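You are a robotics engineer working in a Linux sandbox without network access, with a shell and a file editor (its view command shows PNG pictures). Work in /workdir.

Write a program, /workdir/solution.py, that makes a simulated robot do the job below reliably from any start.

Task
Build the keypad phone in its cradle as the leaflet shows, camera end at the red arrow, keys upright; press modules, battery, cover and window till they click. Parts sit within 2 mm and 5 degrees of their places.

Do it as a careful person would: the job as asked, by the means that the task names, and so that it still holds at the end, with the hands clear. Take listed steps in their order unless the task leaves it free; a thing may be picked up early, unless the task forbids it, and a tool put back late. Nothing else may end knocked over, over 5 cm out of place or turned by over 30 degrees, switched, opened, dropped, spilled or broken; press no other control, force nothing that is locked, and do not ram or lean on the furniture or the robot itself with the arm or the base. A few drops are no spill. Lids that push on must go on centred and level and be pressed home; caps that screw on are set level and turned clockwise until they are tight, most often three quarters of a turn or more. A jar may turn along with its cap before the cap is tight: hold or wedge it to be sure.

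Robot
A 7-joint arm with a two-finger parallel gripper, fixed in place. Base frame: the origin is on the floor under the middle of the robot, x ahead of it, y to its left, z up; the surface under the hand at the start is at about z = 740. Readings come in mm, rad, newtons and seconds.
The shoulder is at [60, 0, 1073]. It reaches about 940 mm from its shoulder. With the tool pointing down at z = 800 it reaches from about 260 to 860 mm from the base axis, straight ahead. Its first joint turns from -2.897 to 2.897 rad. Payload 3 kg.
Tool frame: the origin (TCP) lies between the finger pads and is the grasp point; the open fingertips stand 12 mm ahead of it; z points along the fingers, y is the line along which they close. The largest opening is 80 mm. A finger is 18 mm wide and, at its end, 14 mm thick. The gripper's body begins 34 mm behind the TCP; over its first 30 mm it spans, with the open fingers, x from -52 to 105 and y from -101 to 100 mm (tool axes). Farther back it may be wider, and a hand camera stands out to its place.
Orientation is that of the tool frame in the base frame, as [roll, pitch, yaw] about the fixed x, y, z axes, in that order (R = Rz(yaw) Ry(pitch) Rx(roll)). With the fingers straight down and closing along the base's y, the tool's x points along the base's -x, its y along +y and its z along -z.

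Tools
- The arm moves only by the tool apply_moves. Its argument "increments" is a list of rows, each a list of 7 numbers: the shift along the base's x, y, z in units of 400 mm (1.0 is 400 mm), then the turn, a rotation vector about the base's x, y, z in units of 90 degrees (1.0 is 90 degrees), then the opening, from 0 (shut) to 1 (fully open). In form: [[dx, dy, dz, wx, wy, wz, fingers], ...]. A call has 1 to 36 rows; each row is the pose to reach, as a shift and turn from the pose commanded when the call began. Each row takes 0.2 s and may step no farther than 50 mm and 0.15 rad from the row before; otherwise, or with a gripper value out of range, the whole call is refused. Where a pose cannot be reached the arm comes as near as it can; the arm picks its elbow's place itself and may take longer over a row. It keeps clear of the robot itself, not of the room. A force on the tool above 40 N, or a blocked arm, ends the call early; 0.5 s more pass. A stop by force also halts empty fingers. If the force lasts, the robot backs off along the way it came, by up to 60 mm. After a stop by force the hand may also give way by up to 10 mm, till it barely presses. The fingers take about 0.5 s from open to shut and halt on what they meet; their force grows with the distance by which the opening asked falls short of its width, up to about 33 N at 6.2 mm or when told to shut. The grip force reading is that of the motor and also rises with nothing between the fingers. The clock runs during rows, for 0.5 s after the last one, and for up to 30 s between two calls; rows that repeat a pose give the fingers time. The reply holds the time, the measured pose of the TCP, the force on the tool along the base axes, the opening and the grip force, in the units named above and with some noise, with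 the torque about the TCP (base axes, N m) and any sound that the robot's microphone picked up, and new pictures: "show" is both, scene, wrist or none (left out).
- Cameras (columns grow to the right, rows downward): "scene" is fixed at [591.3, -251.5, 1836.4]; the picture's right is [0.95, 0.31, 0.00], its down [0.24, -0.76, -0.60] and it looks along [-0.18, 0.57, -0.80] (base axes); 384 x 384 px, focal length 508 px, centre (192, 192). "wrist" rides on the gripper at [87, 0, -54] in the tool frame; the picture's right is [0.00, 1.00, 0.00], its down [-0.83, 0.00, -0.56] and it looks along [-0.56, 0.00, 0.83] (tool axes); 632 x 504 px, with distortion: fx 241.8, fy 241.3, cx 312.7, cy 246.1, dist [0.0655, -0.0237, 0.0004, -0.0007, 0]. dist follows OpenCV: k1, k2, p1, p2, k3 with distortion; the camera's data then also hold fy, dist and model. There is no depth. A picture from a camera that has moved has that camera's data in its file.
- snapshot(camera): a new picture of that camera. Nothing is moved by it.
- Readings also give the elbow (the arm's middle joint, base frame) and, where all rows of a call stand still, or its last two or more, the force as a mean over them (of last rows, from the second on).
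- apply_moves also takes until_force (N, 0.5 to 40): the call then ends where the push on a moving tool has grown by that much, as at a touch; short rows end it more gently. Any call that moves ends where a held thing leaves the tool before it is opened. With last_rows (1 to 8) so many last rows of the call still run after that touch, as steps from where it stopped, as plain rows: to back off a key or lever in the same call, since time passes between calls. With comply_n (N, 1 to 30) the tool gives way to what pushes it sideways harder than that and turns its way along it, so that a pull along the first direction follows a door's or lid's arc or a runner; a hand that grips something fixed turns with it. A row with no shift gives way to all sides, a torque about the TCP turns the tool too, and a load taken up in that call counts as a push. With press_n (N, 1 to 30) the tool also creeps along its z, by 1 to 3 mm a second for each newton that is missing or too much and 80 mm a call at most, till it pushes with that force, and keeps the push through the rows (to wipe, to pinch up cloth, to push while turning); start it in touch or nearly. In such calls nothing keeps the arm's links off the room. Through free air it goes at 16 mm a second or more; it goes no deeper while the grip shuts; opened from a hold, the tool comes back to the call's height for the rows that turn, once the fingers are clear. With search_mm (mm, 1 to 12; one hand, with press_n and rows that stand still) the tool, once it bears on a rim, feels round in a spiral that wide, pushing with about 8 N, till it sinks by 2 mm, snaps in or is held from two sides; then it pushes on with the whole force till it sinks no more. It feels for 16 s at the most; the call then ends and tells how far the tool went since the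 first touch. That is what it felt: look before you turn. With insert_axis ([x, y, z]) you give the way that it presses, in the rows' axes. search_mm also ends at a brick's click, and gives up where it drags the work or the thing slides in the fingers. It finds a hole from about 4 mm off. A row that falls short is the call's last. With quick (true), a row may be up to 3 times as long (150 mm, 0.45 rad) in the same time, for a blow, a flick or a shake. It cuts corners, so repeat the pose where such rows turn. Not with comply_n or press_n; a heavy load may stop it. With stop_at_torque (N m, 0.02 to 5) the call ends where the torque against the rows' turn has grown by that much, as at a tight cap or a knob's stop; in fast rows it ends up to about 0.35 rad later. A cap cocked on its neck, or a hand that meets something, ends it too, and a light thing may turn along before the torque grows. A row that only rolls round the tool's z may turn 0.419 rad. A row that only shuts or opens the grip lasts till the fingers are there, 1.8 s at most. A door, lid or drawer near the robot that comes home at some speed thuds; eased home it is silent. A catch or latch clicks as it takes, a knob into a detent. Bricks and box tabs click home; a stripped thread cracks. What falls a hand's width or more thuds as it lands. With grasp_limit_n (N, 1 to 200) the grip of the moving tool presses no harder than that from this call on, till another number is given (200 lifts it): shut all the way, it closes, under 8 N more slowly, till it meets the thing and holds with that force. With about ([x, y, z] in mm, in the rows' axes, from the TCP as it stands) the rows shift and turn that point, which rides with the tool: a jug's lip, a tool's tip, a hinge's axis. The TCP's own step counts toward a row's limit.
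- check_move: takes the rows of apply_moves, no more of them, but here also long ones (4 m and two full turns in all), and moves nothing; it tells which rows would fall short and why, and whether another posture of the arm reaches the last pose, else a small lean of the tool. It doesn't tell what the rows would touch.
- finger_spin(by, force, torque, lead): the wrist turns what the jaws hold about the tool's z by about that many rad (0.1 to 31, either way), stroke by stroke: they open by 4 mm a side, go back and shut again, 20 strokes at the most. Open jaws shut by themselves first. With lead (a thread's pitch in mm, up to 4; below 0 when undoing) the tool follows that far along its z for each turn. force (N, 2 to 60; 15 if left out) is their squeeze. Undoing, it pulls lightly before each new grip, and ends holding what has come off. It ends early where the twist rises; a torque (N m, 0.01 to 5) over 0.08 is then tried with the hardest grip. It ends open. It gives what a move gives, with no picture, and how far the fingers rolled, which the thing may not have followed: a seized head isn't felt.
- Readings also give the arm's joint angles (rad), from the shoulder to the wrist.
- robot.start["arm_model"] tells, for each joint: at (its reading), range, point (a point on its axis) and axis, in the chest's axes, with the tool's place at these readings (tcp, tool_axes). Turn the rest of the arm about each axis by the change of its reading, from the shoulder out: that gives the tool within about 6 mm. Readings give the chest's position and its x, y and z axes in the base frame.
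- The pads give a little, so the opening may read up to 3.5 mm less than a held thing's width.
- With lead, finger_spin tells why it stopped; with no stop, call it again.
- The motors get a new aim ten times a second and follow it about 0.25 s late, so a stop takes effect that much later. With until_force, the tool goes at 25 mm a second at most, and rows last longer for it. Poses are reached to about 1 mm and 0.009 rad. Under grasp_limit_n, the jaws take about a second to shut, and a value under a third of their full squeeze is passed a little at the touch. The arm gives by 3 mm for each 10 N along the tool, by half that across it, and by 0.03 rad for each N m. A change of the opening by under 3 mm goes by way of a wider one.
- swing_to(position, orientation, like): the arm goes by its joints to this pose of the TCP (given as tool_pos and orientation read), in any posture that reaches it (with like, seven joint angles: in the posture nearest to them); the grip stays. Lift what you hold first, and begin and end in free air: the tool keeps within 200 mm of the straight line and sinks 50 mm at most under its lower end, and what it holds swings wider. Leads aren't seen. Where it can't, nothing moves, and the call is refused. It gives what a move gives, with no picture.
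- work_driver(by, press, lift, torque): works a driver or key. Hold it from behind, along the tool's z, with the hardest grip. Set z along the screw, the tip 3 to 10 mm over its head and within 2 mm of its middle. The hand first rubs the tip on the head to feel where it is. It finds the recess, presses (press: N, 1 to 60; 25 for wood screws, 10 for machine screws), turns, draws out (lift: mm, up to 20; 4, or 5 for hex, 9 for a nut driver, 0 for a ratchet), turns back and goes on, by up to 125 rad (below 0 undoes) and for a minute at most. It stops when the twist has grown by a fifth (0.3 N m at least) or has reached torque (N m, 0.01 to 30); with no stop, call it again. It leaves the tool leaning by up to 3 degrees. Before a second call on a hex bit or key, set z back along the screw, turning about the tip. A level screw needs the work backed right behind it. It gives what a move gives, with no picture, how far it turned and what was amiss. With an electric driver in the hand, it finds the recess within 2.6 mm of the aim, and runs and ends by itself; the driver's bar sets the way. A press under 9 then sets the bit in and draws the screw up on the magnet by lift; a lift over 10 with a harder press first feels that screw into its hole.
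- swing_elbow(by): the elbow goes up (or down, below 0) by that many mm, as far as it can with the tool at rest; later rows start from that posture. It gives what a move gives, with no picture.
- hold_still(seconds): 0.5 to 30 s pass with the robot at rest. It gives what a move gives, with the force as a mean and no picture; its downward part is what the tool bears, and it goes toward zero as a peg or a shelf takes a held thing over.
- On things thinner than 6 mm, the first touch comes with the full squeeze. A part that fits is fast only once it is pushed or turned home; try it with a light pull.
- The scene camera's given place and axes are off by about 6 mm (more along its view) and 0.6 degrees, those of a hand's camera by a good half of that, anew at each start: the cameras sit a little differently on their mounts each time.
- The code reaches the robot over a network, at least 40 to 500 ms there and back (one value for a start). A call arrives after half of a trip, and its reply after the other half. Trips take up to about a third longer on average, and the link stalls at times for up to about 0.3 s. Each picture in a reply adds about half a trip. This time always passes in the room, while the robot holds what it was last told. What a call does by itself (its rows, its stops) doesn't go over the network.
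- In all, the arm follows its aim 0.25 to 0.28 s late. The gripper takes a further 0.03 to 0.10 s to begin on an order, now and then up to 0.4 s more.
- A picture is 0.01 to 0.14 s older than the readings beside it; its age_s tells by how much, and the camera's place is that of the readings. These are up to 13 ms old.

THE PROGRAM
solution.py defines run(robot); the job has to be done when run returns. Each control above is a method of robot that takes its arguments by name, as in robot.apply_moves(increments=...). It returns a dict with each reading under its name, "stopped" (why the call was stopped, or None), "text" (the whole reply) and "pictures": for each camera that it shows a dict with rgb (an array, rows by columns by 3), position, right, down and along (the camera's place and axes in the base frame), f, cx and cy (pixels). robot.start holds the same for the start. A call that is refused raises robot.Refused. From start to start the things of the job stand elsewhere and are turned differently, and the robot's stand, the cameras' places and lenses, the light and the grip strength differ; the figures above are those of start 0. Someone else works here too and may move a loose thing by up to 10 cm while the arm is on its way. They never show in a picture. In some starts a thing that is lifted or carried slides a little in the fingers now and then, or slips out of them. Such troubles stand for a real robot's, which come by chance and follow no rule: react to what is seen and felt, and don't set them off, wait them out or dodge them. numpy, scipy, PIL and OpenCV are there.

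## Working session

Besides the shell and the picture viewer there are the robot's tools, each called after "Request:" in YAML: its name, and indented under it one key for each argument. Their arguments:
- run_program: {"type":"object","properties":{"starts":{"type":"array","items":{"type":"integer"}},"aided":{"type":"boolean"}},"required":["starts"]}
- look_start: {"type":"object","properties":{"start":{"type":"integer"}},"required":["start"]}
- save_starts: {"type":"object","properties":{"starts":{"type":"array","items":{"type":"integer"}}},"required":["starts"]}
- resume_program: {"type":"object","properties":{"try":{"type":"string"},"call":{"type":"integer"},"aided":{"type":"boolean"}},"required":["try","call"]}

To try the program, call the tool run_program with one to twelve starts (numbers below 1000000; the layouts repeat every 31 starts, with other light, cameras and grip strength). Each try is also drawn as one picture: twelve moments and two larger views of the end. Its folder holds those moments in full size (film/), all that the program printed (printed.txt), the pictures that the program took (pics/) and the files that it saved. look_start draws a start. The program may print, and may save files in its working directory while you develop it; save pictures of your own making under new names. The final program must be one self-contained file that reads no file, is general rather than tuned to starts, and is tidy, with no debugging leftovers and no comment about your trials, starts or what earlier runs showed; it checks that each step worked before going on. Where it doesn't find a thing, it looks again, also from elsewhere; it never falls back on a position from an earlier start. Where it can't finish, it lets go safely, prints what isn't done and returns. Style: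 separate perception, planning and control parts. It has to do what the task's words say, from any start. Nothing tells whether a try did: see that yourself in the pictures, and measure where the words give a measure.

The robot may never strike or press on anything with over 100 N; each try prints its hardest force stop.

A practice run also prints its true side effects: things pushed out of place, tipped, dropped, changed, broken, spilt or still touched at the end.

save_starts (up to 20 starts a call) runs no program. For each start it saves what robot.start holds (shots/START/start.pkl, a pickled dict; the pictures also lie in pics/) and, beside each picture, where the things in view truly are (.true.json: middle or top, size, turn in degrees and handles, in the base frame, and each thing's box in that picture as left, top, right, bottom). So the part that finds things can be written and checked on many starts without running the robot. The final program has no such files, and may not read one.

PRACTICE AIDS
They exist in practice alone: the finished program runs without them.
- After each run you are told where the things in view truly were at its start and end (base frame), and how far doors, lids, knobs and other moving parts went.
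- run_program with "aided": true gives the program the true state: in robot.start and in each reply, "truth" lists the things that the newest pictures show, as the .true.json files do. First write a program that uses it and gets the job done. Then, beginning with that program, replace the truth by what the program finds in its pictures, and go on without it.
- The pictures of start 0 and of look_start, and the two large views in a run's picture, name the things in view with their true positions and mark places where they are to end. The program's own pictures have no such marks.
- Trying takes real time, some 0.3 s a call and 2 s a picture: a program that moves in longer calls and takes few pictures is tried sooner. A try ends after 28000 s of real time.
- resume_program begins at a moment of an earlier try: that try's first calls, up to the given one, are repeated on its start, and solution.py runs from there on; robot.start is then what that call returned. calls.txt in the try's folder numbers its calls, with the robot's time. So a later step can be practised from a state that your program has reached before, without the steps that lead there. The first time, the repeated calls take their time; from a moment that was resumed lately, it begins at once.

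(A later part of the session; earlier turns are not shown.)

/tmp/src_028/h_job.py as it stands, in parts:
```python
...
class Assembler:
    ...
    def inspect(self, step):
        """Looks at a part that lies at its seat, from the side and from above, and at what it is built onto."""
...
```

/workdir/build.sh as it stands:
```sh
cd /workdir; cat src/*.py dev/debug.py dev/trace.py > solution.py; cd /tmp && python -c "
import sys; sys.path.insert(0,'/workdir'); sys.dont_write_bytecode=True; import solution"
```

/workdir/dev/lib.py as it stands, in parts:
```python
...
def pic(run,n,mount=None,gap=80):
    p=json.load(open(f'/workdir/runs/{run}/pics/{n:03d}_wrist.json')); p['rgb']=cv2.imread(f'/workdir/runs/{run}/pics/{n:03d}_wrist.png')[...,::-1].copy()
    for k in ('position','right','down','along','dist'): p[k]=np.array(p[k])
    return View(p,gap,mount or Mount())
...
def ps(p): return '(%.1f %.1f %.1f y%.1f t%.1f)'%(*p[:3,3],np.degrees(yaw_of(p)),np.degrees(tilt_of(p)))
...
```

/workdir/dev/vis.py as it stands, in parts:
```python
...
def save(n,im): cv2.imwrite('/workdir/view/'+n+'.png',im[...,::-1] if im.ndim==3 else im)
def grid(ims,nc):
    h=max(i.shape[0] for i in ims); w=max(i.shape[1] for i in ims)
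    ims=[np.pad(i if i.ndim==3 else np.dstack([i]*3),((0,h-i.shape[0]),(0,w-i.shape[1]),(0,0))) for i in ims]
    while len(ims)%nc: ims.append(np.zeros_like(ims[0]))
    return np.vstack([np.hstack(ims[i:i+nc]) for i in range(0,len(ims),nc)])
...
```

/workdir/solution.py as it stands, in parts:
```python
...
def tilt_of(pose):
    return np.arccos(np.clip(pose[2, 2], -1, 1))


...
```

Request:
run_program:
  starts: [70,71,72,73,74,75,76,77,78,79]

```text
start 70: the program ran to its end; ended at 1172 s after 462 calls; force stops 0; side effects: none; picture: runs/029_start70/film.png
truly, at the start (base frame, mm): back shell middle [373.0, 649.0, 751.0], turned -44.0 degrees; main board middle [294.0, 726.0, 756.0], turned -44.0 degrees; number keypad middle [420.0, 387.0, 758.0], turned -45.0 degrees; call keypad middle [488.0, 321.0, 758.0], turned -45.0 degrees; charging port middle [187.0, 565.0, 756.0], turned -44.0 degrees; flat battery middle [262.0, 535.0, 757.0], turned -44.0 degrees; loudspeaker middle [229.0, 608.0, 756.0], turned -44.0 degrees; display middle [533.0, 388.0, 757.0], turned -45.0 degrees; earpiece middle [580.0, 343.0, 757.0], turned -45.0 degrees; front cover middle [539.0, 509.0, 750.0], turned -45.0 degrees; screen window middle [618.0, 446.0, 755.0], turned -45.0 degrees; parts board middle [534.0, 408.0, 747.0], turned -45.0 degrees; parts board middle [273.0, 642.0, 747.0], turned -44.0 degrees
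truly, at the end (base frame, mm): back shell middle [418.0, 558.0, 758.0], turned -45.0 degrees; number keypad middle [394.0, 535.0, 766.0], turned -45.0 degrees; call keypad middle [416.0, 557.0, 766.0], turned -45.0 degrees; display middle [438.0, 579.0, 764.0], turned -45.0 degrees; front cover middle [418.0, 558.0, 766.0], turned -45.0 degrees; screen window middle [438.0, 578.0, 770.0], turned -45.0 degrees; parts board middle [273.0, 642.0, 747.0], turned -44.0 degrees; parts board middle [534.0, 408.0, 747.0], turned -45.0 degrees; leaflet middle [559.0, 785.0, 873.0], turned -40.0 degrees
The phone is assembled.

start 71: the program ran to its end; ended at 752 s after 394 calls; force stops 0; side effects: none; picture: runs/029_start71/film.png
truly, at the start (base frame, mm): back shell middle [412.0, 709.0, 751.0], turned 108.0 degrees; main board middle [301.0, 784.0, 756.0], turned -43.0 degrees; number keypad middle [438.0, 431.0, 758.0], turned -45.0 degrees; call keypad middle [506.0, 364.0, 758.0], turned -45.0 degrees; charging port middle [197.0, 621.0, 756.0], turned -43.0 degrees; flat battery middle [272.0, 592.0, 757.0], turned -43.0 degrees; loudspeaker middle [238.0, 665.0, 756.0], turned -43.0 degrees; square camera middle [187.0, 713.0, 756.0], turned -43.0 degrees; display middle [552.0, 431.0, 757.0], turned -45.0 degrees; earpiece middle [598.0, 385.0, 757.0], turned -45.0 degrees; front cover middle [581.0, 625.0, 748.0], turned -135.0 degrees; screen window middle [636.0, 488.0, 755.0], turned -45.0 degrees; parts board middle [553.0, 451.0, 747.0], turned -45.0 degrees
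truly, at the end (base frame, mm): back shell middle [453.0, 594.0, 758.0], turned -45.0 degrees; number keypad middle [430.0, 571.0, 766.0], turned -45.0 degrees; call keypad middle [452.0, 593.0, 766.0], turned -45.0 degrees; display middle [473.0, 614.0, 764.0], turned -45.0 degrees; front cover middle [453.0, 594.0, 766.0], turned -45.0 degrees; screen window middle [473.0, 614.0, 770.0], turned -45.0 degrees; parts board middle [553.0, 451.0, 747.0], turned -45.0 degrees; parts board middle [281.0, 700.0, 747.0], turned -43.0 degrees; leaflet middle [606.0, 825.0, 873.0], turned -45.0 degrees
The phone is assembled.

start 72: the program ran to its end; ended at 1001 s after 444 calls; force stops 0; side effects: none; picture: runs/029_start72/film.png
truly, at the start (base frame, mm): back shell middle [359.0, 578.0, 751.0], turned -46.0 degrees; main board middle [283.0, 657.0, 756.0], turned -46.0 degrees; number keypad middle [401.0, 321.0, 758.0], turned -54.0 degrees; call keypad middle [456.0, 244.0, 758.0], turned -54.0 degrees; charging port middle [171.0, 500.0, 756.0], turned -46.0 degrees; flat battery middle [245.0, 467.0, 757.0], turned -46.0 degrees; vibration motor middle [122.0, 550.0, 756.0], turned -46.0 degrees; loudspeaker middle [214.0, 541.0, 756.0], turned -46.0 degrees; square camera middle [165.0, 592.0, 756.0], turned -46.0 degrees; display middle [512.0, 303.0, 757.0], turned -54.0 degrees; earpiece middle [550.0, 251.0, 757.0], turned -54.0 degrees; front cover middle [488.0, 395.0, 750.0], turned 113.0 degrees; screen window middle [605.0, 346.0, 755.0], turned -54.0 degrees; parts board middle [517.0, 323.0, 747.0], turned -54.0 degrees
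truly, at the end (base frame, mm): back shell middle [416.0, 488.0, 758.0], turned -45.0 degrees; number keypad middle [392.0, 464.0, 766.0], turned -45.0 degrees; call keypad middle [414.0, 486.0, 766.0], turned -45.0 degrees; display middle [436.0, 508.0, 764.0], turned -45.0 degrees; front cover middle [416.0, 488.0, 766.0], turned -46.0 degrees; screen window middle [437.0, 508.0, 771.0], turned -46.0 degrees; parts board middle [259.0, 574.0, 747.0], turned -46.0 degrees; parts board middle [517.0, 323.0, 747.0], turned -54.0 degrees; leaflet middle [639.0, 613.0, 873.0], turned -47.0 degrees
The phone is assembled.

start 73: the program ran to its end; ended at 1143 s after 373 calls; force stops 1, the hardest at 40 N; side effects: none; picture: runs/029_start73/film.png
truly, at the start (base frame, mm): back shell middle [454.0, 699.0, 751.0], turned -45.0 degrees; main board middle [377.0, 777.0, 756.0], turned -45.0 degrees; number keypad middle [488.0, 435.0, 758.0], turned -51.0 degrees; call keypad middle [547.0, 361.0, 758.0], turned -51.0 degrees; charging port middle [267.0, 618.0, 756.0], turned -45.0 degrees; flat battery middle [341.0, 586.0, 757.0], turned -45.0 degrees; vibration motor middle [217.0, 668.0, 756.0], turned -45.0 degrees; loudspeaker middle [309.0, 661.0, 756.0], turned -45.0 degrees; square camera middle [260.0, 710.0, 756.0], turned -45.0 degrees; display middle [600.0, 423.0, 757.0], turned -51.0 degrees; earpiece middle [640.0, 372.0, 757.0], turned -51.0 degrees; front cover middle [603.0, 539.0, 750.0], turned -32.0 degrees; screen window middle [691.0, 469.0, 755.0], turned -51.0 degrees
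truly, at the end (base frame, mm): back shell middle [523.0, 593.0, 758.0], turned -45.0 degrees; main board middle [426.0, 584.0, 748.0], turned -45.0 degrees; number keypad middle [488.0, 435.0, 758.0], turned -51.0 degrees; call keypad middle [547.0, 361.0, 758.0], turned -51.0 degrees; charging port middle [486.0, 556.0, 756.0], turned -45.0 degrees; flat battery middle [508.0, 579.0, 757.0], turned -45.0 degrees; vibration motor middle [531.0, 601.0, 756.0], turned -45.0 degrees; loudspeaker middle [544.0, 614.0, 757.0], turned -46.0 degrees; square camera middle [558.0, 628.0, 757.0], turned -45.0 degrees; display middle [600.0, 423.0, 757.0], turned -51.0 degrees; earpiece middle [640.0, 372.0, 757.0], turned -51.0 degrees; front cover middle [603.0, 539.0, 750.0], turned -32.0 degrees; screen window middle [691.0, 469.0, 755.0], turned -51.0 degrees; parts board middle [604.0, 442.0, 747.0], turned -51.0 degrees; parts board middle [350.0, 698.0, 747.0], turned -45.0 degrees; leaflet middle [660.0, 830.0, 873.0], turned -43.0 degrees
Not done: main board, earpiece, display, call keypad, number keypad, front cover, screen window

start 74: the program ran to its end; ended at 675 s after 377 calls; force stops 0; side effects: none; picture: runs/029_start74/film.png
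truly, at the start (base frame, mm): back shell middle [436.0, 628.0, 751.0], turned -52.0 degrees; main board middle [368.0, 715.0, 756.0], turned -52.0 degrees; number keypad middle [504.0, 328.0, 758.0], turned -46.0 degrees; call keypad middle [570.0, 259.0, 758.0], turned -46.0 degrees; charging port middle [240.0, 571.0, 756.0], turned -52.0 degrees; flat battery middle [309.0, 530.0, 757.0], turned -52.0 degrees; vibration motor middle [197.0, 626.0, 756.0], turned -52.0 degrees; loudspeaker middle [287.0, 608.0, 756.0], turned -52.0 degrees; square camera middle [244.0, 663.0, 756.0], turned -52.0 degrees; display middle [617.0, 325.0, 757.0], turned -46.0 degrees; earpiece middle [662.0, 278.0, 757.0], turned -46.0 degrees; front cover middle [586.0, 442.0, 750.0], turned 140.0 degrees; screen window middle [704.0, 380.0, 755.0], turned -46.0 degrees; parts board middle [619.0, 345.0, 747.0], turned -46.0 degrees; parts board middle [335.0, 635.0, 747.0], turned -52.0 degrees
truly, at the end (base frame, mm): back shell middle [523.0, 523.0, 758.0], turned -45.0 degrees; number keypad middle [499.0, 499.0, 766.0], turned -46.0 degrees; call keypad middle [522.0, 522.0, 766.0], turned -45.0 degrees; display middle [543.0, 543.0, 764.0], turned -45.0 degrees; front cover middle [523.0, 523.0, 766.0], turned -45.0 degrees; screen window middle [543.0, 543.0, 770.0], turned -46.0 degrees; parts board middle [619.0, 345.0, 747.0], turned -46.0 degrees; parts board middle [335.0, 635.0, 747.0], turned -52.0 degrees; leaflet middle [719.0, 695.0, 873.0], turned -50.0 degrees
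truly, parts that move: light switch rocker turns from -7 (shut) to 7 (open) degrees: 7 at the start, 7 to 7 on the way, 7 at the end
The phone is assembled.

start 75: the program ran to its end; ended at 1133 s after 487 calls; force stops 0; side effects: none; picture: runs/029_start75/film.png
truly, at the start (base frame, mm): back shell middle [446.0, 550.0, 751.0], turned -47.0 degrees; main board middle [371.0, 630.0, 756.0], turned -47.0 degrees; number keypad middle [534.0, 265.0, 758.0], turned -38.0 degrees; call keypad middle [609.0, 206.0, 758.0], turned -38.0 degrees; charging port middle [256.0, 475.0, 756.0], turned -47.0 degrees; flat battery middle [329.0, 440.0, 757.0], turned -47.0 degrees; vibration motor middle [208.0, 526.0, 756.0], turned -47.0 degrees; loudspeaker middle [300.0, 516.0, 756.0], turned -47.0 degrees; square camera middle [252.0, 567.0, 756.0], turned -47.0 degrees; display middle [646.0, 279.0, 757.0], turned -38.0 degrees; front cover middle [638.0, 399.0, 750.0], turned -38.0 degrees; screen window middle [724.0, 345.0, 755.0], turned -38.0 degrees; parts board middle [346.0, 547.0, 747.0], turned -47.0 degrees
truly, at the end (base frame, mm): back shell middle [523.0, 453.0, 758.0], turned -45.0 degrees; number keypad middle [499.0, 429.0, 766.0], turned -45.0 degrees; call keypad middle [522.0, 452.0, 766.0], turned -45.0 degrees; display middle [543.0, 473.0, 764.0], turned -45.0 degrees; front cover middle [523.0, 453.0, 766.0], turned -45.0 degrees; screen window middle [543.0, 473.0, 770.0], turned -46.0 degrees; parts board middle [345.0, 548.0, 747.0], turned -47.0 degrees; parts board middle [645.0, 299.0, 747.0], turned -38.0 degrees; leaflet middle [668.0, 677.0, 873.0], turned -47.0 degrees
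truly, parts that move: light switch rocker turns from -7 (shut) to 7 (open) degrees: 7 at the start, 7 to 7 on the way, 7 at the end
The phone is assembled.

start 76: the program ran to its end; ended at 920 s after 423 calls; force stops 0; side effects: none; picture: runs/029_start76/film.png
truly, at the start (base frame, mm): back shell middle [492.0, 614.0, 751.0], turned 129.0 degrees; main board middle [410.0, 698.0, 756.0], turned -50.0 degrees; number keypad middle [507.0, 360.0, 758.0], turned -40.0 degrees; call keypad middle [579.0, 299.0, 758.0], turned -40.0 degrees; charging port middle [287.0, 550.0, 756.0], turned -50.0 degrees; flat battery middle [358.0, 511.0, 757.0], turned -50.0 degrees; vibration motor middle [242.0, 603.0, 756.0], turned -50.0 degrees; loudspeaker middle [333.0, 588.0, 756.0], turned -50.0 degrees; square camera middle [288.0, 642.0, 756.0], turned -50.0 degrees; display middle [619.0, 369.0, 757.0], turned -40.0 degrees; earpiece middle [669.0, 327.0, 757.0], turned -40.0 degrees; front cover middle [617.0, 490.0, 750.0], turned -40.0 degrees; screen window middle [700.0, 432.0, 755.0], turned -40.0 degrees; parts board middle [380.0, 617.0, 747.0], turned -50.0 degrees; parts board middle [619.0, 389.0, 747.0], turned -40.0 degrees
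truly, at the end (base frame, mm): back shell middle [523.0, 524.0, 758.0], turned -45.0 degrees; number keypad middle [499.0, 500.0, 766.0], turned -45.0 degrees; call keypad middle [522.0, 522.0, 766.0], turned -46.0 degrees; display middle [544.0, 544.0, 764.0], turned -45.0 degrees; front cover middle [523.0, 524.0, 766.0], turned -45.0 degrees; screen window middle [543.0, 544.0, 770.0], turned -44.0 degrees; parts board middle [619.0, 389.0, 747.0], turned -40.0 degrees; parts board middle [380.0, 617.0, 747.0], turned -50.0 degrees; leaflet middle [735.0, 705.0, 873.0], turned -46.0 degrees
The phone is assembled.

start 77: the program ran to its end; ended at 695 s after 374 calls; force stops 0; side effects: none; picture: runs/029_start77/film.png
truly, at the start (base frame, mm): back shell middle [316.0, 676.0, 751.0], turned -41.0 degrees; main board middle [225.0, 718.0, 756.0], turned -36.0 degrees; number keypad middle [354.0, 349.0, 758.0], turned -51.0 degrees; call keypad middle [414.0, 275.0, 758.0], turned -51.0 degrees; charging port middle [142.0, 543.0, 756.0], turned -36.0 degrees; flat battery middle [221.0, 524.0, 757.0], turned -36.0 degrees; loudspeaker middle [177.0, 592.0, 756.0], turned -36.0 degrees; square camera middle [120.0, 633.0, 756.0], turned -36.0 degrees; display middle [467.0, 337.0, 757.0], turned -51.0 degrees; earpiece middle [508.0, 287.0, 757.0], turned -51.0 degrees; front cover middle [442.0, 433.0, 750.0], turned 146.0 degrees; screen window middle [557.0, 385.0, 755.0], turned -51.0 degrees; parts board middle [470.0, 357.0, 747.0], turned -51.0 degrees
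truly, at the end (base frame, mm): back shell middle [382.0, 524.0, 758.0], turned -45.0 degrees; number keypad middle [358.0, 501.0, 766.0], turned -45.0 degrees; call keypad middle [380.0, 522.0, 766.0], turned -44.0 degrees; display middle [402.0, 545.0, 764.0], turned -45.0 degrees; front cover middle [382.0, 524.0, 766.0], turned -45.0 degrees; screen window middle [402.0, 544.0, 770.0], turned -46.0 degrees; parts board middle [470.0, 357.0, 747.0], turned -51.0 degrees; parts board middle [216.0, 632.0, 747.0], turned -36.0 degrees; leaflet middle [588.0, 691.0, 873.0], turned -50.0 degrees
The phone is assembled.

start 78: the program ran to its end; ended at 663 s after 359 calls; force stops 0; side effects: none; picture: runs/029_start78/film.png
truly, at the start (base frame, mm): back shell middle [318.0, 369.0, 746.0], turned 134.0 degrees; main board middle [291.0, 694.0, 756.0], turned -52.0 degrees; number keypad middle [393.0, 314.0, 758.0], turned -48.0 degrees; call keypad middle [456.0, 244.0, 758.0], turned -48.0 degrees; charging port middle [161.0, 550.0, 756.0], turned -52.0 degrees; flat battery middle [231.0, 509.0, 757.0], turned -52.0 degrees; vibration motor middle [119.0, 605.0, 756.0], turned -52.0 degrees; loudspeaker middle [209.0, 587.0, 756.0], turned -52.0 degrees; square camera middle [166.0, 642.0, 756.0], turned -52.0 degrees; display middle [506.0, 308.0, 757.0], turned -48.0 degrees; earpiece middle [549.0, 260.0, 757.0], turned -48.0 degrees; front cover middle [508.0, 446.0, 750.0], turned 146.0 degrees; screen window middle [593.0, 360.0, 755.0], turned -48.0 degrees; parts board middle [257.0, 614.0, 747.0], turned -52.0 degrees
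truly, at the end (base frame, mm): back shell middle [417.0, 488.0, 758.0], turned -45.0 degrees; number keypad middle [394.0, 464.0, 766.0], turned -45.0 degrees; call keypad middle [416.0, 486.0, 766.0], turned -45.0 degrees; display middle [438.0, 508.0, 764.0], turned -45.0 degrees; front cover middle [417.0, 488.0, 766.0], turned -45.0 degrees; screen window middle [437.0, 508.0, 770.0], turned -45.0 degrees; parts board middle [508.0, 328.0, 747.0], turned -48.0 degrees; parts board middle [257.0, 614.0, 747.0], turned -52.0 degrees; leaflet middle [612.0, 649.0, 873.0], turned -45.0 degrees
The phone is assembled.

start 79: the program ran to its end; ended at 780 s after 376 calls; force stops 0; side effects: none; picture: runs/029_start79/film.png
truly, at the start (base frame, mm): back shell middle [291.0, 670.0, 751.0], turned 104.0 degrees; main board middle [186.0, 730.0, 756.0], turned -44.0 degrees; number keypad middle [319.0, 414.0, 758.0], turned -57.0 degrees; call keypad middle [370.0, 334.0, 758.0], turned -57.0 degrees; charging port middle [78.0, 569.0, 756.0], turned -44.0 degrees; flat battery middle [153.0, 538.0, 757.0], turned -44.0 degrees; loudspeaker middle [120.0, 612.0, 756.0], turned -44.0 degrees; square camera middle [70.0, 661.0, 756.0], turned -44.0 degrees; display middle [429.0, 390.0, 757.0], turned -57.0 degrees; earpiece middle [464.0, 336.0, 757.0], turned -57.0 degrees; front cover middle [461.0, 506.0, 750.0], turned -57.0 degrees; screen window middle [524.0, 428.0, 755.0], turned -57.0 degrees; parts board middle [435.0, 409.0, 747.0], turned -57.0 degrees
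truly, at the end (base frame, mm): back shell middle [347.0, 559.0, 758.0], turned -45.0 degrees; number keypad middle [323.0, 535.0, 766.0], turned -45.0 degrees; call keypad middle [345.0, 557.0, 766.0], turned -45.0 degrees; display middle [366.0, 579.0, 764.0], turned -45.0 degrees; front cover middle [347.0, 559.0, 766.0], turned -45.0 degrees; screen window middle [367.0, 579.0, 770.0], turned -44.0 degrees; parts board middle [435.0, 409.0, 747.0], turned -57.0 degrees; parts board middle [164.0, 646.0, 747.0], turned -44.0 degrees; leaflet middle [564.0, 740.0, 873.0], turned -45.0 degrees
The phone is assembled.
```

```bash
cd /workdir; ls runs/029_start73 runs/029_start73/film; ls runs/029_start73/pics | wc -l; cat runs/029_start73/printed.txt; head -c 1500 runs/029_start73/calls.txt
```

```text
runs/029_start73:
calls.txt
film
film.png
pics
printed.txt
solution.py

runs/029_start73/film:
00_0s.png
01_48s.png
02_84s.png
03_130s.png
04_187s.png
05_263s.png
06_368s.png
07_511s.png
08_715s.png
09_839s.png
10_984s.png
11_1143s.png
306
Not done: main board, earpiece, display, call keypad, number keypad, front cover, screen window
1 2.8 s apply_moves
2 6.1 s apply_moves
3 8.9 s apply_moves
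4 11.6 s apply_moves
5 15.8 s apply_moves
6 17.5 s apply_moves
7 22.2 s apply_moves
8 25.0 s apply_moves
9 26.4 s apply_moves
10 28.9 s apply_moves
11 30.3 s apply_moves
12 32.5 s apply_moves
13 48.4 s apply_moves
14 53.1 s apply_moves
15 54.4 s apply_moves
16 55.6 s apply_moves
17 58.0 s apply_moves
18 60.8 s apply_moves
19 62.3 s apply_moves
20 63.3 s apply_moves
21 64.3 s apply_moves
22 65.5 s apply_moves
23 66.7 s apply_moves
24 67.9 s apply_moves
25 69.1 s apply_moves
26 70.3 s apply_moves
27 71.6 s apply_moves
28 72.8 s apply_moves
29 73.9 s apply_moves
30 75.1 s apply_moves
31 76.3 s apply_moves
32 77.5 s apply_moves
33 78.7 s apply_moves
34 79.9 s apply_moves
35 81.3 s apply_moves
36 82.5 s apply_moves
37 84.5 s apply_moves
38 88.0 s apply_moves
39 91.9 s apply_moves
40 96.5 s apply_moves
41 97.8 s apply_moves
42 99.0 s apply_moves
43 101.4 s apply_moves
44 105.7 s apply_moves
45 110.4 s apply_moves
46 111.6 s apply_moves
47 112.8 s apply_moves
48 114.0 s apply_moves
49 115.2 s apply_moves
50 116.4 s apply_moves
51 117.6 s apply_moves
52 118.8 s apply_moves
53 120.0 s apply_moves
54 121.2 s apply_moves
55 122.6 s apply_moves
56 123.8 s apply_moves
57 129.8 s apply_moves
58 134.7 s apply_moves
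59 140.7 s apply_moves
60 147.8 s apply_moves
61 149.1 s apply_moves
62 150.2 s apply_moves
63 151.2 s apply_moves
64 152.2 s apply_moves
65 154.6 s apply_moves
66 159.3 s apply_moves
67 160.6 s apply_moves
68 161.6 s ap
```

View /workdir/runs/029_start73/film.png

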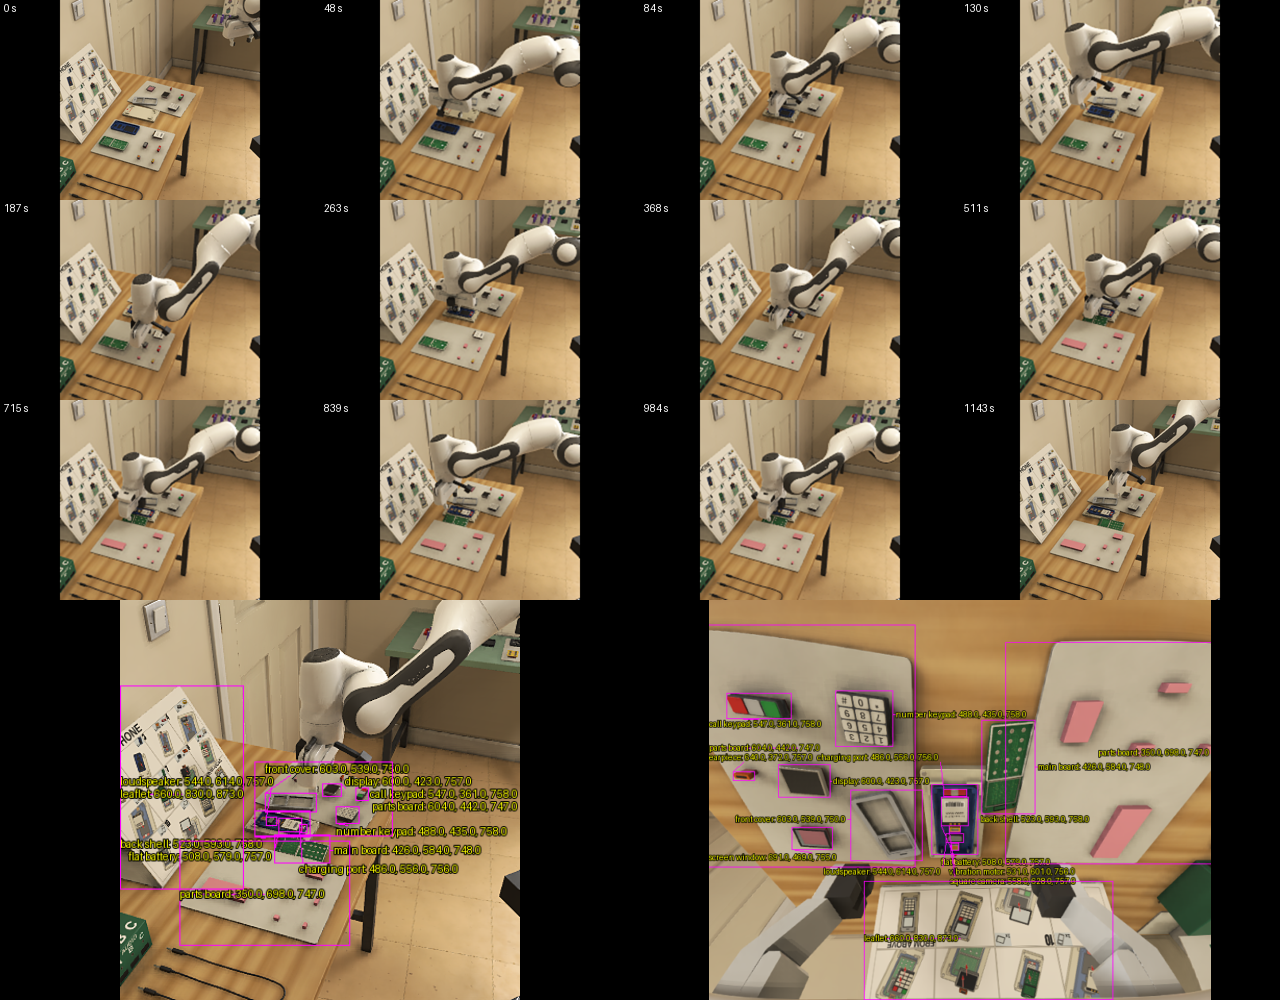

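```bash
cd /workdir; ls runs/029_start73/pics | grep png | sed -n 30,160p | tr '\n' ' '; sed -n 195,373p runs/029_start73/calls.txt | awk '{printf "%s:%s ", $1,$2}'; cat dev/debug.py dev/trace.py; cat dev/lib.py
```

```text
108_wrist.png 116_wrist.png 117_wrist.png 129_wrist.png 130_wrist.png 142_wrist.png 143_wrist.png 144_wrist.png 145_wrist.png 149_wrist.png 150_wrist.png 164_wrist.png 165_wrist.png 176_wrist.png 177_wrist.png 178_wrist.png 179_wrist.png 183_wrist.png 184_wrist.png 187_wrist.png 189_wrist.png 190_wrist.png 191_wrist.png 192_wrist.png 194_wrist.png 195_wrist.png 196_wrist.png 200_wrist.png 201_wrist.png 210_wrist.png 211_wrist.png 213_wrist.png 214_wrist.png 217_wrist.png 218_wrist.png 234_wrist.png 235_wrist.png 243_wrist.png 244_wrist.png 245_wrist.png 246_wrist.png 251_wrist.png 265_wrist.png 267_wrist.png 268_wrist.png 269_wrist.png 274_wrist.png 275_wrist.png 279_wrist.png 280_wrist.png 281_wrist.png 282_wrist.png 283_wrist.png 289_wrist.png 290_wrist.png 291_wrist.png 292_wrist.png 293_wrist.png 299_wrist.png 300_wrist.png 301_wrist.png 303_wrist.png 304_wrist.png 309_wrist.png 311_wrist.png 312_wrist.png 313_wrist.png 314_wrist.png 315_wrist.png 316_wrist.png 322_wrist.png 323_wrist.png 324_wrist.png 325_wrist.png 326_wrist.png 332_wrist.png 333_wrist.png 334_wrist.png 335_wrist.png 337_wrist.png 343_wrist.png 344_wrist.png 345_wrist.png 347_wrist.png 348_wrist.png 354_wrist.png 355_wrist.png 356_wrist.png 358_wrist.png 359_wrist.png 360_wrist.png 361_wrist.png 366_wrist.png 367_wrist.png 369_wrist.png 370_wrist.png 371_wrist.png 377_wrist.png 378_wrist.png 379_wrist.png 381_wrist.png 382_wrist.png 387_wrist.png 388_wrist.png 389_wrist.png 390_wrist.png 391_wrist.png 398_wrist.png 399_wrist.png 400_wrist.png 401_wrist.png 402_wrist.png 403_wrist.png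 404_wrist.png 410_wrist.png 411_wrist.png 412_wrist.png 413_wrist.png 414_wrist.png 420_wrist.png 421_wrist.png 422_wrist.png 423_wrist.png 424_wrist.png 195:423.7 196:428.1 197:430.3 198:435.8 199:436.8 200:438.0 201:439.2 202:440.4 203:441.6 204:443.8 205:446.1 206:451.2 207:456.9 208:458.4 209:459.6 210:460.6 211:462.8 212:465.7 213:466.9 214:468.1 215:469.3 216:470.5 217:471.7 218:472.9 219:474.1 220:475.3 221:476.5 222:477.7 223:479.1 224:480.2 225:484.1 226:488.9 227:494.8 228:500.1 229:501.4 230:502.6 231:503.6 232:504.6 233:507.0 234:509.3 235:510.9 236:513.1 237:515.7 238:520.7 239:523.0 240:528.2 241:533.5 242:542.6 243:544.1 244:548.1 245:549.7 246:557.5 247:562.9 248:565.2 249:570.4 250:575.7 251:585.8 252:587.3 253:591.3 254:592.9 255:600.7 256:605.9 257:608.1 258:613.4 259:618.6 260:631.8 261:633.0 262:637.0 263:638.6 264:643.0 265:647.9 266:652.7 267:657.7 268:659.9 269:665.2 270:670.4 271:679.1 272:680.6 273:688.1 274:689.7 275:697.5 276:702.2 277:704.4 278:709.7 279:714.9 280:723.4 281:725.0 282:732.4 283:734.0 284:741.8 285:746.4 286:748.7 287:753.9 288:759.2 289:773.6 290:775.8 291:777.3 292:779.9 293:781.5 294:786.7 295:791.6 296:793.9 297:799.1 298:804.4 299:813.3 300:815.0 301:819.0 302:820.6 303:828.4 304:829.6 305:834.4 306:839.2 307:844.1 308:846.4 309:851.6 310:856.9 311:865.6 312:866.9 313:869.5 314:871.1 315:878.9 316:883.8 317:886.1 318:891.3 319:896.6 320:911.7 321:913.8 322:915.5 323:918.0 324:919.6 325:924.9 326:929.8 327:932.0 328:937.3 329:942.5 330:951.1 331:952.7 332:956.7 333:958.3 334:966.1 335:971.0 336:973.2 337:978.5 338:983.8 339:992.7 340:994.5 341:998.5 342:1000.1 343:1007.9 344:1009.1 345:1014.0 346:1018.9 347:1024.0 348:1026.2 349:1031.5 350:1036.7 351:1045.1 352:1046.7 353:1054.0 354:1055.6 355:1063.3 356:1067.0 357:1070.6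 358:1075.9 359:1081.1 360:1089.1 361:1090.7 362:1094.0 363:1095.6 364:1103.4 365:1107.0 366:1110.6 367:1115.9 368:1121.1 369:1129.3 370:1130.9 371:1133.5 372:1135.1 373:1142.9 

import pickle, time
np.set_printoptions(precision=2,suppress=True,linewidth=160)
NAMES={'back shell':SHELL,'main board':BOARD,'number keypad':NUMBER_KEYS,'call keypad':CALL_KEYS,'charging port':PORT,'flat battery':BATTERY,'vibration motor':MOTOR,'loudspeaker':SPEAKER,'square camera':CAMERA,'display':DISPLAY,'earpiece':EARPIECE,'front cover':COVER,'screen window':WINDOW}
def true_pose(t): return level([*t['centre'][:2],t['foot_top_z'][0]+(0 if t['tilt']==0 else 3)],deg(t['yaw']))
def six(v): return '[%.2f %.2f %.2f | %.1f %.1f %.1f]'%tuple(np.array(v)*[1,1,1,1e3,1e3,1e3])
class Spy:
    def __init__(s,robot): s.r=robot; s.start=robot.start; s.n=0; s.T={}; s.all={}; s.note(robot.start); s.Refused=robot.Refused; s.pics=0; s.say=print
    def note(s,r):
        for t in r.get('truth') or []: s.T[t['name']]=t; s.all[t['name'],tuple(t['centre'])]=t
    def __getattr__(s,name):
        f=getattr(s.r,name)
        def call(**k):
            r=f(**k); s.n+=1; s.note(r); s.pics+=len(r.get('pictures') or {})
            if name!='check_move':
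                extra=[l for l in r['text'].split('\n') if not any(l.startswith(p) for p in ('time_s','tool_pos','orientation','contact_force','moment','finger_gap','gripper_force','joint','elbow','chest','mean force'))]
                extra=[l for l in extra if l.strip() and 'picture' not in l.lower()[:12] and '.png' not in l and not l.startswith('stops so far')]
                if extra: s.say('   #%d'%s.n,' / '.join(extra)[:200])
            return r
        return call
LOG=open('log.txt','w')
def say(*a): print(*a,file=LOG,flush=True)
def tr(sh):
    t=SPY.T.get([k for k,s in NAMES.items() if s is sh][0]); return 'T%s y%s t%s z%s'%(t['centre'][:2],t['yaw'],t['tilt'],t['foot_top_z']) if t else ''
def ps(p): return '(%.1f %.1f %.1f y%.1f t%.1f)'%(*p[:3,3],np.degrees(yaw_of(p)),np.degrees(tilt_of(p)))
def spy(owner,name,text):
    f=getattr(owner,name) if owner else globals()[name]
    def g(*a,**k):
        r=f(*a,**k)
        try: t=text(r,*a,**k)
        except Exception as e: t='trace error %r'%e
        if t: say('%d/%d %s %s'%(SPY.n,SPY.pics,name,t))
        return r
    setattr(owner,name,g) if owner else globals().__setitem__(name,g)
def keep(s,tag):
    pickle.dump(dict(error=s.arm.mount.error,tint=s.arm.mount.tint,poses={k.name:v for k,v in s.scene.poses.items()},mats=s.scene.mats,stands=[tuple(b) for b in s.scene.stands],wood=s.scene.wood,T=SPY.T),open('state%d.pkl'%SPY.n,'wb')); return tag
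def gs(g): return 'at(%.0f %.0f %.1f) yaw%.0f lean%.0f room%.1f'%(*g.pose[:2,3],g.pose[2,3]-TIP,np.degrees(yaw_of(g.pose)),180-np.degrees(tilt_of(g.pose)),g.room)
spy(Assembler,'survey',lambda r,s:keep(s,'%s table %.2f %s'%(six(offset(s.arm.mount.error,np.eye(4))),s.scene.table,ps(s.scene.poses[CRADLE]))))
spy(Scene,'identify',lambda r,s,*a:' '.join('%s %.2f %s'%(b.shape.name[-6:],b.rating,ps(b.pose) if len(r)==1 else '') for b in r) or 'none')
spy(None,'recognise',lambda r,sh,p,*a:'%s %s -> %s %s'%(sh.name,ps(p),'%s m%.2f'%(ps(r.pose),r.match) if r else None,tr(sh)))
spy(None,'examine',lambda r,sh,p,v,*a:'%s %s %dv -> %s m%.2f r%.2f %s'%(sh.name,ps(p[0]),len(v),ps(r.pose),r.match,r.rating,tr(sh)))
spy(Assembler,'track_down',lambda r,s,st,l:keep(s,'%s'%(ps(s.scene.poses[st.shape]) if r else None)))
spy(Assembler,'push_home',lambda r,s,st,rub:'%s rub=%s'%(st.shape.name,rub))
spy(None,'choose_grip',lambda r,st,p,g,rel,m:'%s %s w%.0f cost%.1f fault%.1f'%(gs(r[0]),r[1],r[0].width,r[0].cost,fault(p@r[0].pose,r[0].width+2*r[0].room,rel)))
spy(None,'choose_drag',lambda r,sh,p,*a:'%s %s %s'%(ps(p),ps(r[0]),r[1]) if r[0] is not None else 'None')
spy(Assembler,'drag',lambda r,s,sh:'%s tool %s'%(r,ps(s.arm.tool)))
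spy(None,'choose_spot',lambda r,*a:ps(r) if r is not None else 'None')
spy(Arm,'reach_down',lambda r,s,t:'%s %s f%.1f'%(r,six(offset(s.tool,t)),s.force[2]) if not r or s.force[2]>1.5 else '')
def gr(r,s,sh,g,v):
    t='%s %s gap%.1f'%(r,ps(s.scene.poses[sh]),s.arm.gap)
    if r:
        p=s.arm.tool@s.hold.pose; b=fit([Body(sh,p,(1,1,.1,.02,.02,.05))],[s.arm.view],(3,2,1.5))[0]; m=fit([Body(sh,p,[1e-4]*6)],[s.arm.view],(1.5,))[0].match
        t+=' m%.2f %s free m%.2f %s'%(m,six(offset(g.pose@s.hold.pose,np.eye(4))),b.match,six(offset(b.pose,p)))
    return t
spy(Assembler,'grasp',gr)
spy(Assembler,'bring',lambda r,s,*a,**k:'' if r else 'FAILED hold=%s tool %s'%(bool(s.hold),ps(s.arm.tool)))
spy(None,'slid_pose',lambda r,sh,h,a,b:'%.2f %s'%(np.linalg.norm(corners_of(sh,r)-corners_of(sh,h),axis=1).max(),six(offset(r,h))))
_fb=Assembler.find_base
def fb(s,shape,views):
    p=s.scene.poses[shape]; b=_fb(s,shape,views); o=offset(b.pose,p)
    if s.hold or np.hypot(*o[:2])>.3 or b.match<.6: say('   base %s m%.2f moved %.2f %.2f %.1f'%(shape.name[-5:],b.match,o[0],o[1],o[5]*1e3))
    return b
Assembler.find_base=fb
spy(Arm,'settle',lambda r,s,t,*a:'' if r else 'FAILED %s'%six(offset(s.tool,t)))
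spy(Arm,'bear_down',lambda r,s,f,low:'%s f%.1f/%.0f z%+.2f side %.1f %.1f'%('SNAP' if r else '',s.force[2],f,s.tool[2,3]-low,*s.force[:2]))
spy(Arm,'wiggle',lambda r,s,*a:'f%.1f'%s.force[2])
spy(Assembler,'inspect',lambda r,s,st:'%s m%.2f lift%.2f %s'%(six(offset(r[0].pose,s.seat(st))),r[0].match,lift_of(st.shape,r[0].pose,s.seat(st)),tr(st.shape)))
_is=is_seated
def is_seated(b,seat):
    r=_is(b,seat)
    if not r: say('   not seated',b.shape.name,six(offset(b.pose,seat)),'m%.2f lift%.2f'%(b.match,lift_of(b.shape,b.pose,seat)))
    return r
spy(Assembler,'attempt',lambda r,s,st:keep(s,'%s %s t=%.0f cpu=%.0f\n'%(st.shape.name,st.shape in s.done,s.arm.reply['time_s'],time.process_time())) if st.shape in s.done or not r or s.attempts[st.shape]>=16 else 'again')
_run=run
def run(r):
    global SPY
    SPY=Spy(r); SPY.say=say
    try: _run(SPY)
    except Exception:
        import traceback; say(traceback.format_exc()); print(traceback.format_exc()[-300:])
import glob,sys,pickle
sys.path.insert(0,'/workdir/dev')
for f in sorted(glob.glob('/workdir/src/[a-z]_*.py')): exec(compile(open(f).read(),f,'exec'))
import vis
from vis import save,grid,load
np.set_printoptions(precision=2,suppress=True,linewidth=160)
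NAMES={'back shell':SHELL,'main board':BOARD,'number keypad':NUMBER_KEYS,'call keypad':CALL_KEYS,'charging port':PORT,'flat battery':BATTERY,'vibration motor':MOTOR,'loudspeaker':SPEAKER,'square camera':CAMERA,'display':DISPLAY,'earpiece':EARPIECE,'front cover':COVER,'screen window':WINDOW}
def true_pose(t): return level([*t['centre'][:2],t['foot_top_z'][0]+(0 if t['tilt']==0 else 3)],deg(t['yaw']))
def overlay(view,bodies,zoom=4,pad=12,size=None,reach=1.5,blockers=()):
    px=np.vstack([view.project(box_corners(b.shape.box(b.pose))) for b in bodies])
    lo=np.maximum(px.min(0)-pad,0).astype(int); hi=np.minimum(px.max(0)+pad,(632,504)).astype(int)
    if (hi-lo).min()<4: return np.zeros((10,10,3),np.uint8)
    if size: zoom=size/max(hi-lo)
    im=cv2.resize(view.rgb[lo[1]:hi[1],lo[0]:hi[0]],None,fx=zoom,fy=zoom,interpolation=cv2.INTER_CUBIC)
    for b in bodies:
        e=find_edges(view,b,reach,blockers)
        if not e.expected: continue
        err,_,w=edge_errors(view,b,e)
        for q,er,wt in zip(view.project(w),err,e.weight):
            c=(255,0,255) if wt==0 else (0,255,255) if abs(er)<0.7 else (255,0,0)
            cv2.circle(im,tuple(((q-lo+0.5)*zoom-0.5).round().astype(int).tolist()),1,c,-1)
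    return im
def flat(view,pose,z,w,h,s):
    u=(np.arange(int(w*s))-(int(w*s)-1)/2)/s; v=-(np.arange(int(h*s))-(int(h*s)-1)/2)/s
    P=carry(pose,np.stack(np.broadcast_arrays(u[None,:],v[:,None],z),-1))
    q=view.project(P).astype(np.float32)
    return cv2.remap(view.rgb,q[...,0],q[...,1],cv2.INTER_CUBIC)
import json,os
def state(run,n=None):
    fs=sorted(glob.glob(f'/workdir/runs/{run}/state*.pkl'),key=lambda f:int(f.split('state')[-1][:-4] or 0))
    return pickle.load(open(fs[-1] if n is None else f'/workdir/runs/{run}/state{n}.pkl','rb'))
def pic(run,n,mount=None,gap=80):
    p=json.load(open(f'/workdir/runs/{run}/pics/{n:03d}_wrist.json')); p['rgb']=cv2.imread(f'/workdir/runs/{run}/pics/{n:03d}_wrist.png')[...,::-1].copy()
    for k in ('position','right','down','along','dist'): p[k]=np.array(p[k])
    return View(p,gap,mount or Mount())
def mount_of(st):
    m=Mount(); m.error,m.tint=st['error'],st['tint']; return m
def six(v): return '[%.2f %.2f %.2f | %.1f %.1f %.1f]'%tuple(np.array(v)*[1,1,1,1e3,1e3,1e3])
BY={s.name:s for s in [CRADLE,*NAMES.values()]}
def scene_of(st):
    S=Scene(st['poses']['cradle']); S.poses={BY[n]:p for n,p in st['poses'].items()}; S.mats=st['mats']; S.stands=[Box(*b) for b in st['stands']]; S.wood=st['wood']; S.map_clutter(); return S
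def gs(g): return '(%.0f %.0f %.1f) %.0f l%.0f r%.1f'%(*g.pose[:2,3],g.pose[2,3]-TIP,np.degrees(yaw_of(g.pose)),np.degrees(tilt_of(g.pose)),g.room)
def ps(p): return '(%.1f %.1f %.1f y%.1f t%.1f)'%(*p[:3,3],np.degrees(yaw_of(p)),np.degrees(tilt_of(p)))
def nth(run,k,mount=None,gap=80):
    fs=sorted(glob.glob(f'/workdir/runs/{run}/pics/*_wrist.json'),key=lambda f:int(os.path.basename(f).split('_')[0]))
    return pic(run,int(os.path.basename(fs[k]).split('_')[0]),mount,gap)
def drops(pattern='022_*'):
    for d in sorted(glob.glob('/workdir/runs/'+pattern)):
        run=os.path.basename(d); st=state(run,None if 0 else min(int(f.split('state')[-1][:-4]) for f in glob.glob(d+'/state*.pkl'))); m=mount_of(st)
        for e in pickle.load(open(d+'/drops.pkl','rb')):
            e['run']=run; e['st']=dict(st,poses=e['poses']); e['mount']=m; e['shape']=BY[e['name']]
            e['views']=lambda e=e:[nth(e['run'],e['first']+k+1,e['mount']) for k in range(4)]
            yield e
def crop(v,c,r,size=180):
    q=v.project(np.array(c,float)); d=np.linalg.norm(v.camera[:3,3]-c); s=size/2/(r*v.focal[0]/d)
    return cv2.warpAffine(v.rgb,np.array([[s,0,size/2-s*q[0]],[0,s,size/2-s*q[1]]]),(size,size),flags=cv2.INTER_CUBIC)
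def relief_pic(S,c,r=110,size=440,without=()):
    R=Relief(S,without); P=grid_points(frame(c,S.poses[CRADLE][:3,:3]),r,r,size/2/r)[::-1]
    return cv2.applyColorMap(np.uint8(np.clip((R.at(P)-S.table)*8,0,255)),cv2.COLORMAP_JET)[...,::-1].copy()
def over_relief(v,S,c,z,r=110,size=440,without=()):
    p=frame((c[0],c[1],0),S.poses[CRADLE][:3,:3]); a=flat(v,p,z,2*r,2*r,size/2/r); b=relief_pic(S,np.r_[c[:2],z],r,size,without)[:size,:size]
    a=a[:size,:size].copy(); a[cv2.Canny(b,10,20)>0]=(255,0,255); return a
import re
def exams(pattern):
    """every examine call in the logs, with the truth"""
    for d in sorted(glob.glob('/workdir/runs/'+pattern)):
        run=os.path.basename(d); ns=sorted(int(f.split('state')[-1][:-4]) for f in glob.glob(d+'/state*.pkl')); m=None
        for l in open(d+'/log.txt'):
            g=re.match(r'(\d+)/(\d+) examine (.*) \((\S+) (\S+) (\S+) y(\S+) t(\S+)\) (\d)v -> \((\S+) (\S+) (\S+) y(\S+) t(\S+)\) m(\S+) r(\S+) T\[(\S+), (\S+)\] y(\S+) t(\S+) z\[(\S+), (\S+)\]',l)
            if not g: continue
            g=g.groups(); f=lambda a,b:np.array(g[a:b],float); n=int(g[0]); p=int(g[1]); nv=int(g[8])
            if m is None: m=mount_of(state(run,ns[0]))
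            e=dict(run=run,n=n,shape=BY[g[2]],start=f(3,8),got=f(9,14),match=float(g[14]),rating=float(g[15]),T=f(16,22),mount=m,pics=p,nv=nv,sn=min([k for k in ns if k>=n] or ns[-1:]))
            e['true']=np.hypot(*(e['start'][:2]-e['T'][:2]))<18
            e['views']=lambda e=e:[nth(e['run'],e['pics']-e['nv']+k+1,e['mount']) for k in range(e['nv'])]
            yield e
```

```bash
cd /workdir; sh build.sh; cd dev; export OMP_NUM_THREADS=1 OPENBLAS_NUM_THREADS=1; cat > v1.py <<'E'
from lib import *
ims=[]
for n in (251,265,267,268,269,274,275,279,280,281,282,283):
    v=pic('029_start73',n); im=v.rgb.copy(); cv2.putText(im,str(n),(5,25),0,0.8,(255,0,255),2); ims.append(cv2.resize(im,None,fx=0.66,fy=0.66,interpolation=cv2.INTER_AREA))
save('a',grid(ims,3)) if 0 else None
import inspect; print(inspect.signature(save),inspect.signature(grid))
pickle.dump(ims,open('/tmp/ims.pkl','wb'))
E
python v1.py; cat vis.py
```

```text
(n, im) (ims, nc)
import numpy as np, cv2, pickle
def project(pic,P):
    P=np.asarray(P,float)-np.asarray(pic['position'])
    z=P@np.asarray(pic['along']); x=P@np.asarray(pic['right'])/z; y=P@np.asarray(pic['down'])/z
    if 'dist' in pic:
        k1,k2,p1,p2,k3=pic['dist']; r2=x*x+y*y; k=1+k1*r2+k2*r2*r2+k3*r2**3
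        x,y=x*k+2*p1*x*y+p2*(r2+2*x*x), y*k+p1*(r2+2*y*y)+2*p2*x*y
        bad=(z<=0)|(r2>3.2); x=np.where(bad,1e3,x)
    return np.stack([pic['cx']+pic['f']*x,pic['cy']+pic.get('fy',pic['f'])*y],-1)
def ortho(pic,c,ex,ey,w,h,s,interp=cv2.INTER_CUBIC):
    """w,h in mm, s px/mm; ey up"""
    u=(np.arange(int(w*s))-(int(w*s)-1)/2)/s; v=-(np.arange(int(h*s))-(int(h*s)-1)/2)/s
    P=np.asarray(c)+u[None,:,None]*np.asarray(ex)+v[:,None,None]*np.asarray(ey)
    q=project(pic,P).astype(np.float32)
    return cv2.remap(pic['rgb'],q[...,0],q[...,1],interp)
def axes(deg):
    y=np.radians(deg); return np.array([np.cos(y),np.sin(y),0]),np.array([-np.sin(y),np.cos(y),0])
def save(n,im): cv2.imwrite('/workdir/view/'+n+'.png',im[...,::-1] if im.ndim==3 else im)
def grid(ims,nc):
    h=max(i.shape[0] for i in ims); w=max(i.shape[1] for i in ims)
    ims=[np.pad(i if i.ndim==3 else np.dstack([i]*3),((0,h-i.shape[0]),(0,w-i.shape[1]),(0,0))) for i in ims]
    while len(ims)%nc: ims.append(np.zeros_like(ims[0]))
    return np.vstack([np.hstack(ims[i:i+nc]) for i in range(0,len(ims),nc)])
from scipy.spatial.transform import Rotation as Rot
def corrected(p,x):
    R0=np.column_stack([p[k] for k in('right','down','along')]); q=dict(p)
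    R=R0@Rot.from_rotvec(x[3:6]).as_matrix()
    q['position']=p['position']+R0@np.asarray(x[:3]); q['right'],q['down'],q['along']=R.T
    return q
X10=[-0.2471, 1.1939, 7.7411, 0.0001, 0.0008, 0.0062]
def ruled(im,w,h,s,step=10):
    im=np.ascontiguousarray(im)
    H,W=im.shape[:2]
    for x in np.arange(-int(w/2/step)*step,w/2,step):
        u=int(round((W-1)/2+x*s)); cv2.line(im,(u,0),(u,8),(255,0,255),1); cv2.putText(im,'%g'%x,(u-8,20),0,0.35,(255,0,255),1)
        for y in np.arange(-int(h/2/step)*step,h/2,step):
            v=int(round((H-1)/2-y*s)); cv2.circle(im,(u,v),1,(255,0,255),-1)
    for y in np.arange(-int(h/2/step)*step,h/2,step):
        v=int(round((H-1)/2-y*s)); cv2.putText(im,'%g'%y,(2,v+4),0,0.35,(255,0,255),1)
    return im
def avg(pics,c,yaw,w,h,s,gain=1,cut=320):
    ex,ey=axes(yaw); ims=[]
    for p in pics:
        p=dict(p); im=p['rgb'].astype(np.float32).copy(); im[cut:]=np.nan; p['rgb']=im
        a=ortho(p,c,ex,ey,w,h,s,cv2.INTER_LINEAR); a[a.sum(2)==0]=np.nan; ims.append(a)
    import warnings
    with warnings.catch_warnings():
        warnings.simplefilter('ignore')
        return ruled(np.clip(np.nan_to_num(np.nanmedian(ims,0))*gain,0,255).astype(np.uint8),w,h,s)
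def load(run):
    d=pickle.load(open(f'/workdir/runs/{run}/out.pkl','rb'))
    for s in d['shots']: s['pic']['rgb']=cv2.imdecode(s['pic']['rgb'],1)
    return d
```

Request:
run_program:
  starts: [73]
  aided: true

```text
start 73: the program ran to its end; ended at 850 s after 451 calls; force stops 0; side effects: none; picture: runs/030_start73/film.png
truly, at the start (base frame, mm): back shell middle [454.0, 699.0, 751.0], turned -45.0 degrees; main board middle [377.0, 777.0, 756.0], turned -45.0 degrees; number keypad middle [488.0, 435.0, 758.0], turned -51.0 degrees; call keypad middle [547.0, 361.0, 758.0], turned -51.0 degrees; charging port middle [267.0, 618.0, 756.0], turned -45.0 degrees; flat battery middle [341.0, 586.0, 757.0], turned -45.0 degrees; vibration motor middle [217.0, 668.0, 756.0], turned -45.0 degrees; loudspeaker middle [309.0, 661.0, 756.0], turned -45.0 degrees; square camera middle [260.0, 710.0, 756.0], turned -45.0 degrees; display middle [600.0, 423.0, 757.0], turned -51.0 degrees; earpiece middle [640.0, 372.0, 757.0], turned -51.0 degrees; front cover middle [603.0, 539.0, 750.0], turned -32.0 degrees; screen window middle [691.0, 469.0, 755.0], turned -51.0 degrees
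truly, at the end (base frame, mm): back shell middle [523.0, 594.0, 758.0], turned -45.0 degrees; number keypad middle [499.0, 570.0, 766.0], turned -45.0 degrees; call keypad middle [522.0, 592.0, 766.0], turned -45.0 degrees; display middle [543.0, 614.0, 764.0], turned -45.0 degrees; front cover middle [523.0, 594.0, 766.0], turned -46.0 degrees; screen window middle [543.0, 614.0, 770.0], turned -45.0 degrees; parts board middle [604.0, 442.0, 747.0], turned -51.0 degrees; parts board middle [354.0, 694.0, 747.0], turned -45.0 degrees; leaflet middle [660.0, 830.0, 873.0], turned -43.0 degrees
The phone is assembled.
```

```bash
cd /workdir; cat src/*.py > solution.py; cd dev; export OMP_NUM_THREADS=1 OPENBLAS_NUM_THREADS=1; cat > v1.py <<'E'
from lib import *
run=sys.argv[1]; ims=[]
for n in map(int,sys.argv[2:]):
    v=pic(run,n); im=v.rgb.copy(); cv2.putText(im,str(n),(5,25),0,0.8,(255,0,255),2); ims.append(cv2.resize(im,None,fx=0.66,fy=0.66,interpolation=cv2.INTER_AREA))
    print(n,ps(v.tool), 'lean',round(180-np.degrees(tilt_of(v.tool)),1))
save('a',grid(ims,3))
E
python v1.py 029_start73 244 245 246 251 265 267 268 269 274 275 279 280; cat ../runs/029_start73/pics/251_wrist.json
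```

```text
244 (552.4 624.0 795.9 y-134.9 t179.8) lean 0.2
245 (414.0 717.6 850.6 y134.9 t179.8) lean 0.2
246 (373.3 773.2 776.4 y-135.3 t159.9) lean 20.1
251 (375.4 774.7 767.0 y-135.2 t160.3) lean 19.7
265 (368.6 701.5 968.3 y-134.7 t174.0) lean 6.0
267 (647.0 454.9 964.7 y-134.9 t168.0) lean 12.0
268 (488.7 645.5 789.3 y135.2 t179.8) lean 0.2
269 (442.1 686.2 767.3 y-134.6 t179.8) lean 0.2
274 (441.9 686.5 759.4 y-134.6 t179.8) lean 0.2
275 (498.6 621.3 787.2 y-134.6 t179.7) lean 0.3
279 (488.8 671.7 886.9 y-134.9 t179.9) lean 0.1
280 (549.6 622.1 794.4 y164.7 t179.7) lean 0.3
{"position": [304.7, 704.5, 788.3], "right": [-0.7046, 0.7096, 0.0011], "down": [0.4185, 0.4143, 0.8082], "along": [0.573, 0.5699, -0.5889], "f": 241.8, "cx": 312.7, "cy": 246.1, "fy": 241.3, "dist": [0.0655, -0.0237, 0.0004, -0.0007, 0], "model": "radial", "age_s": 0.042}
```

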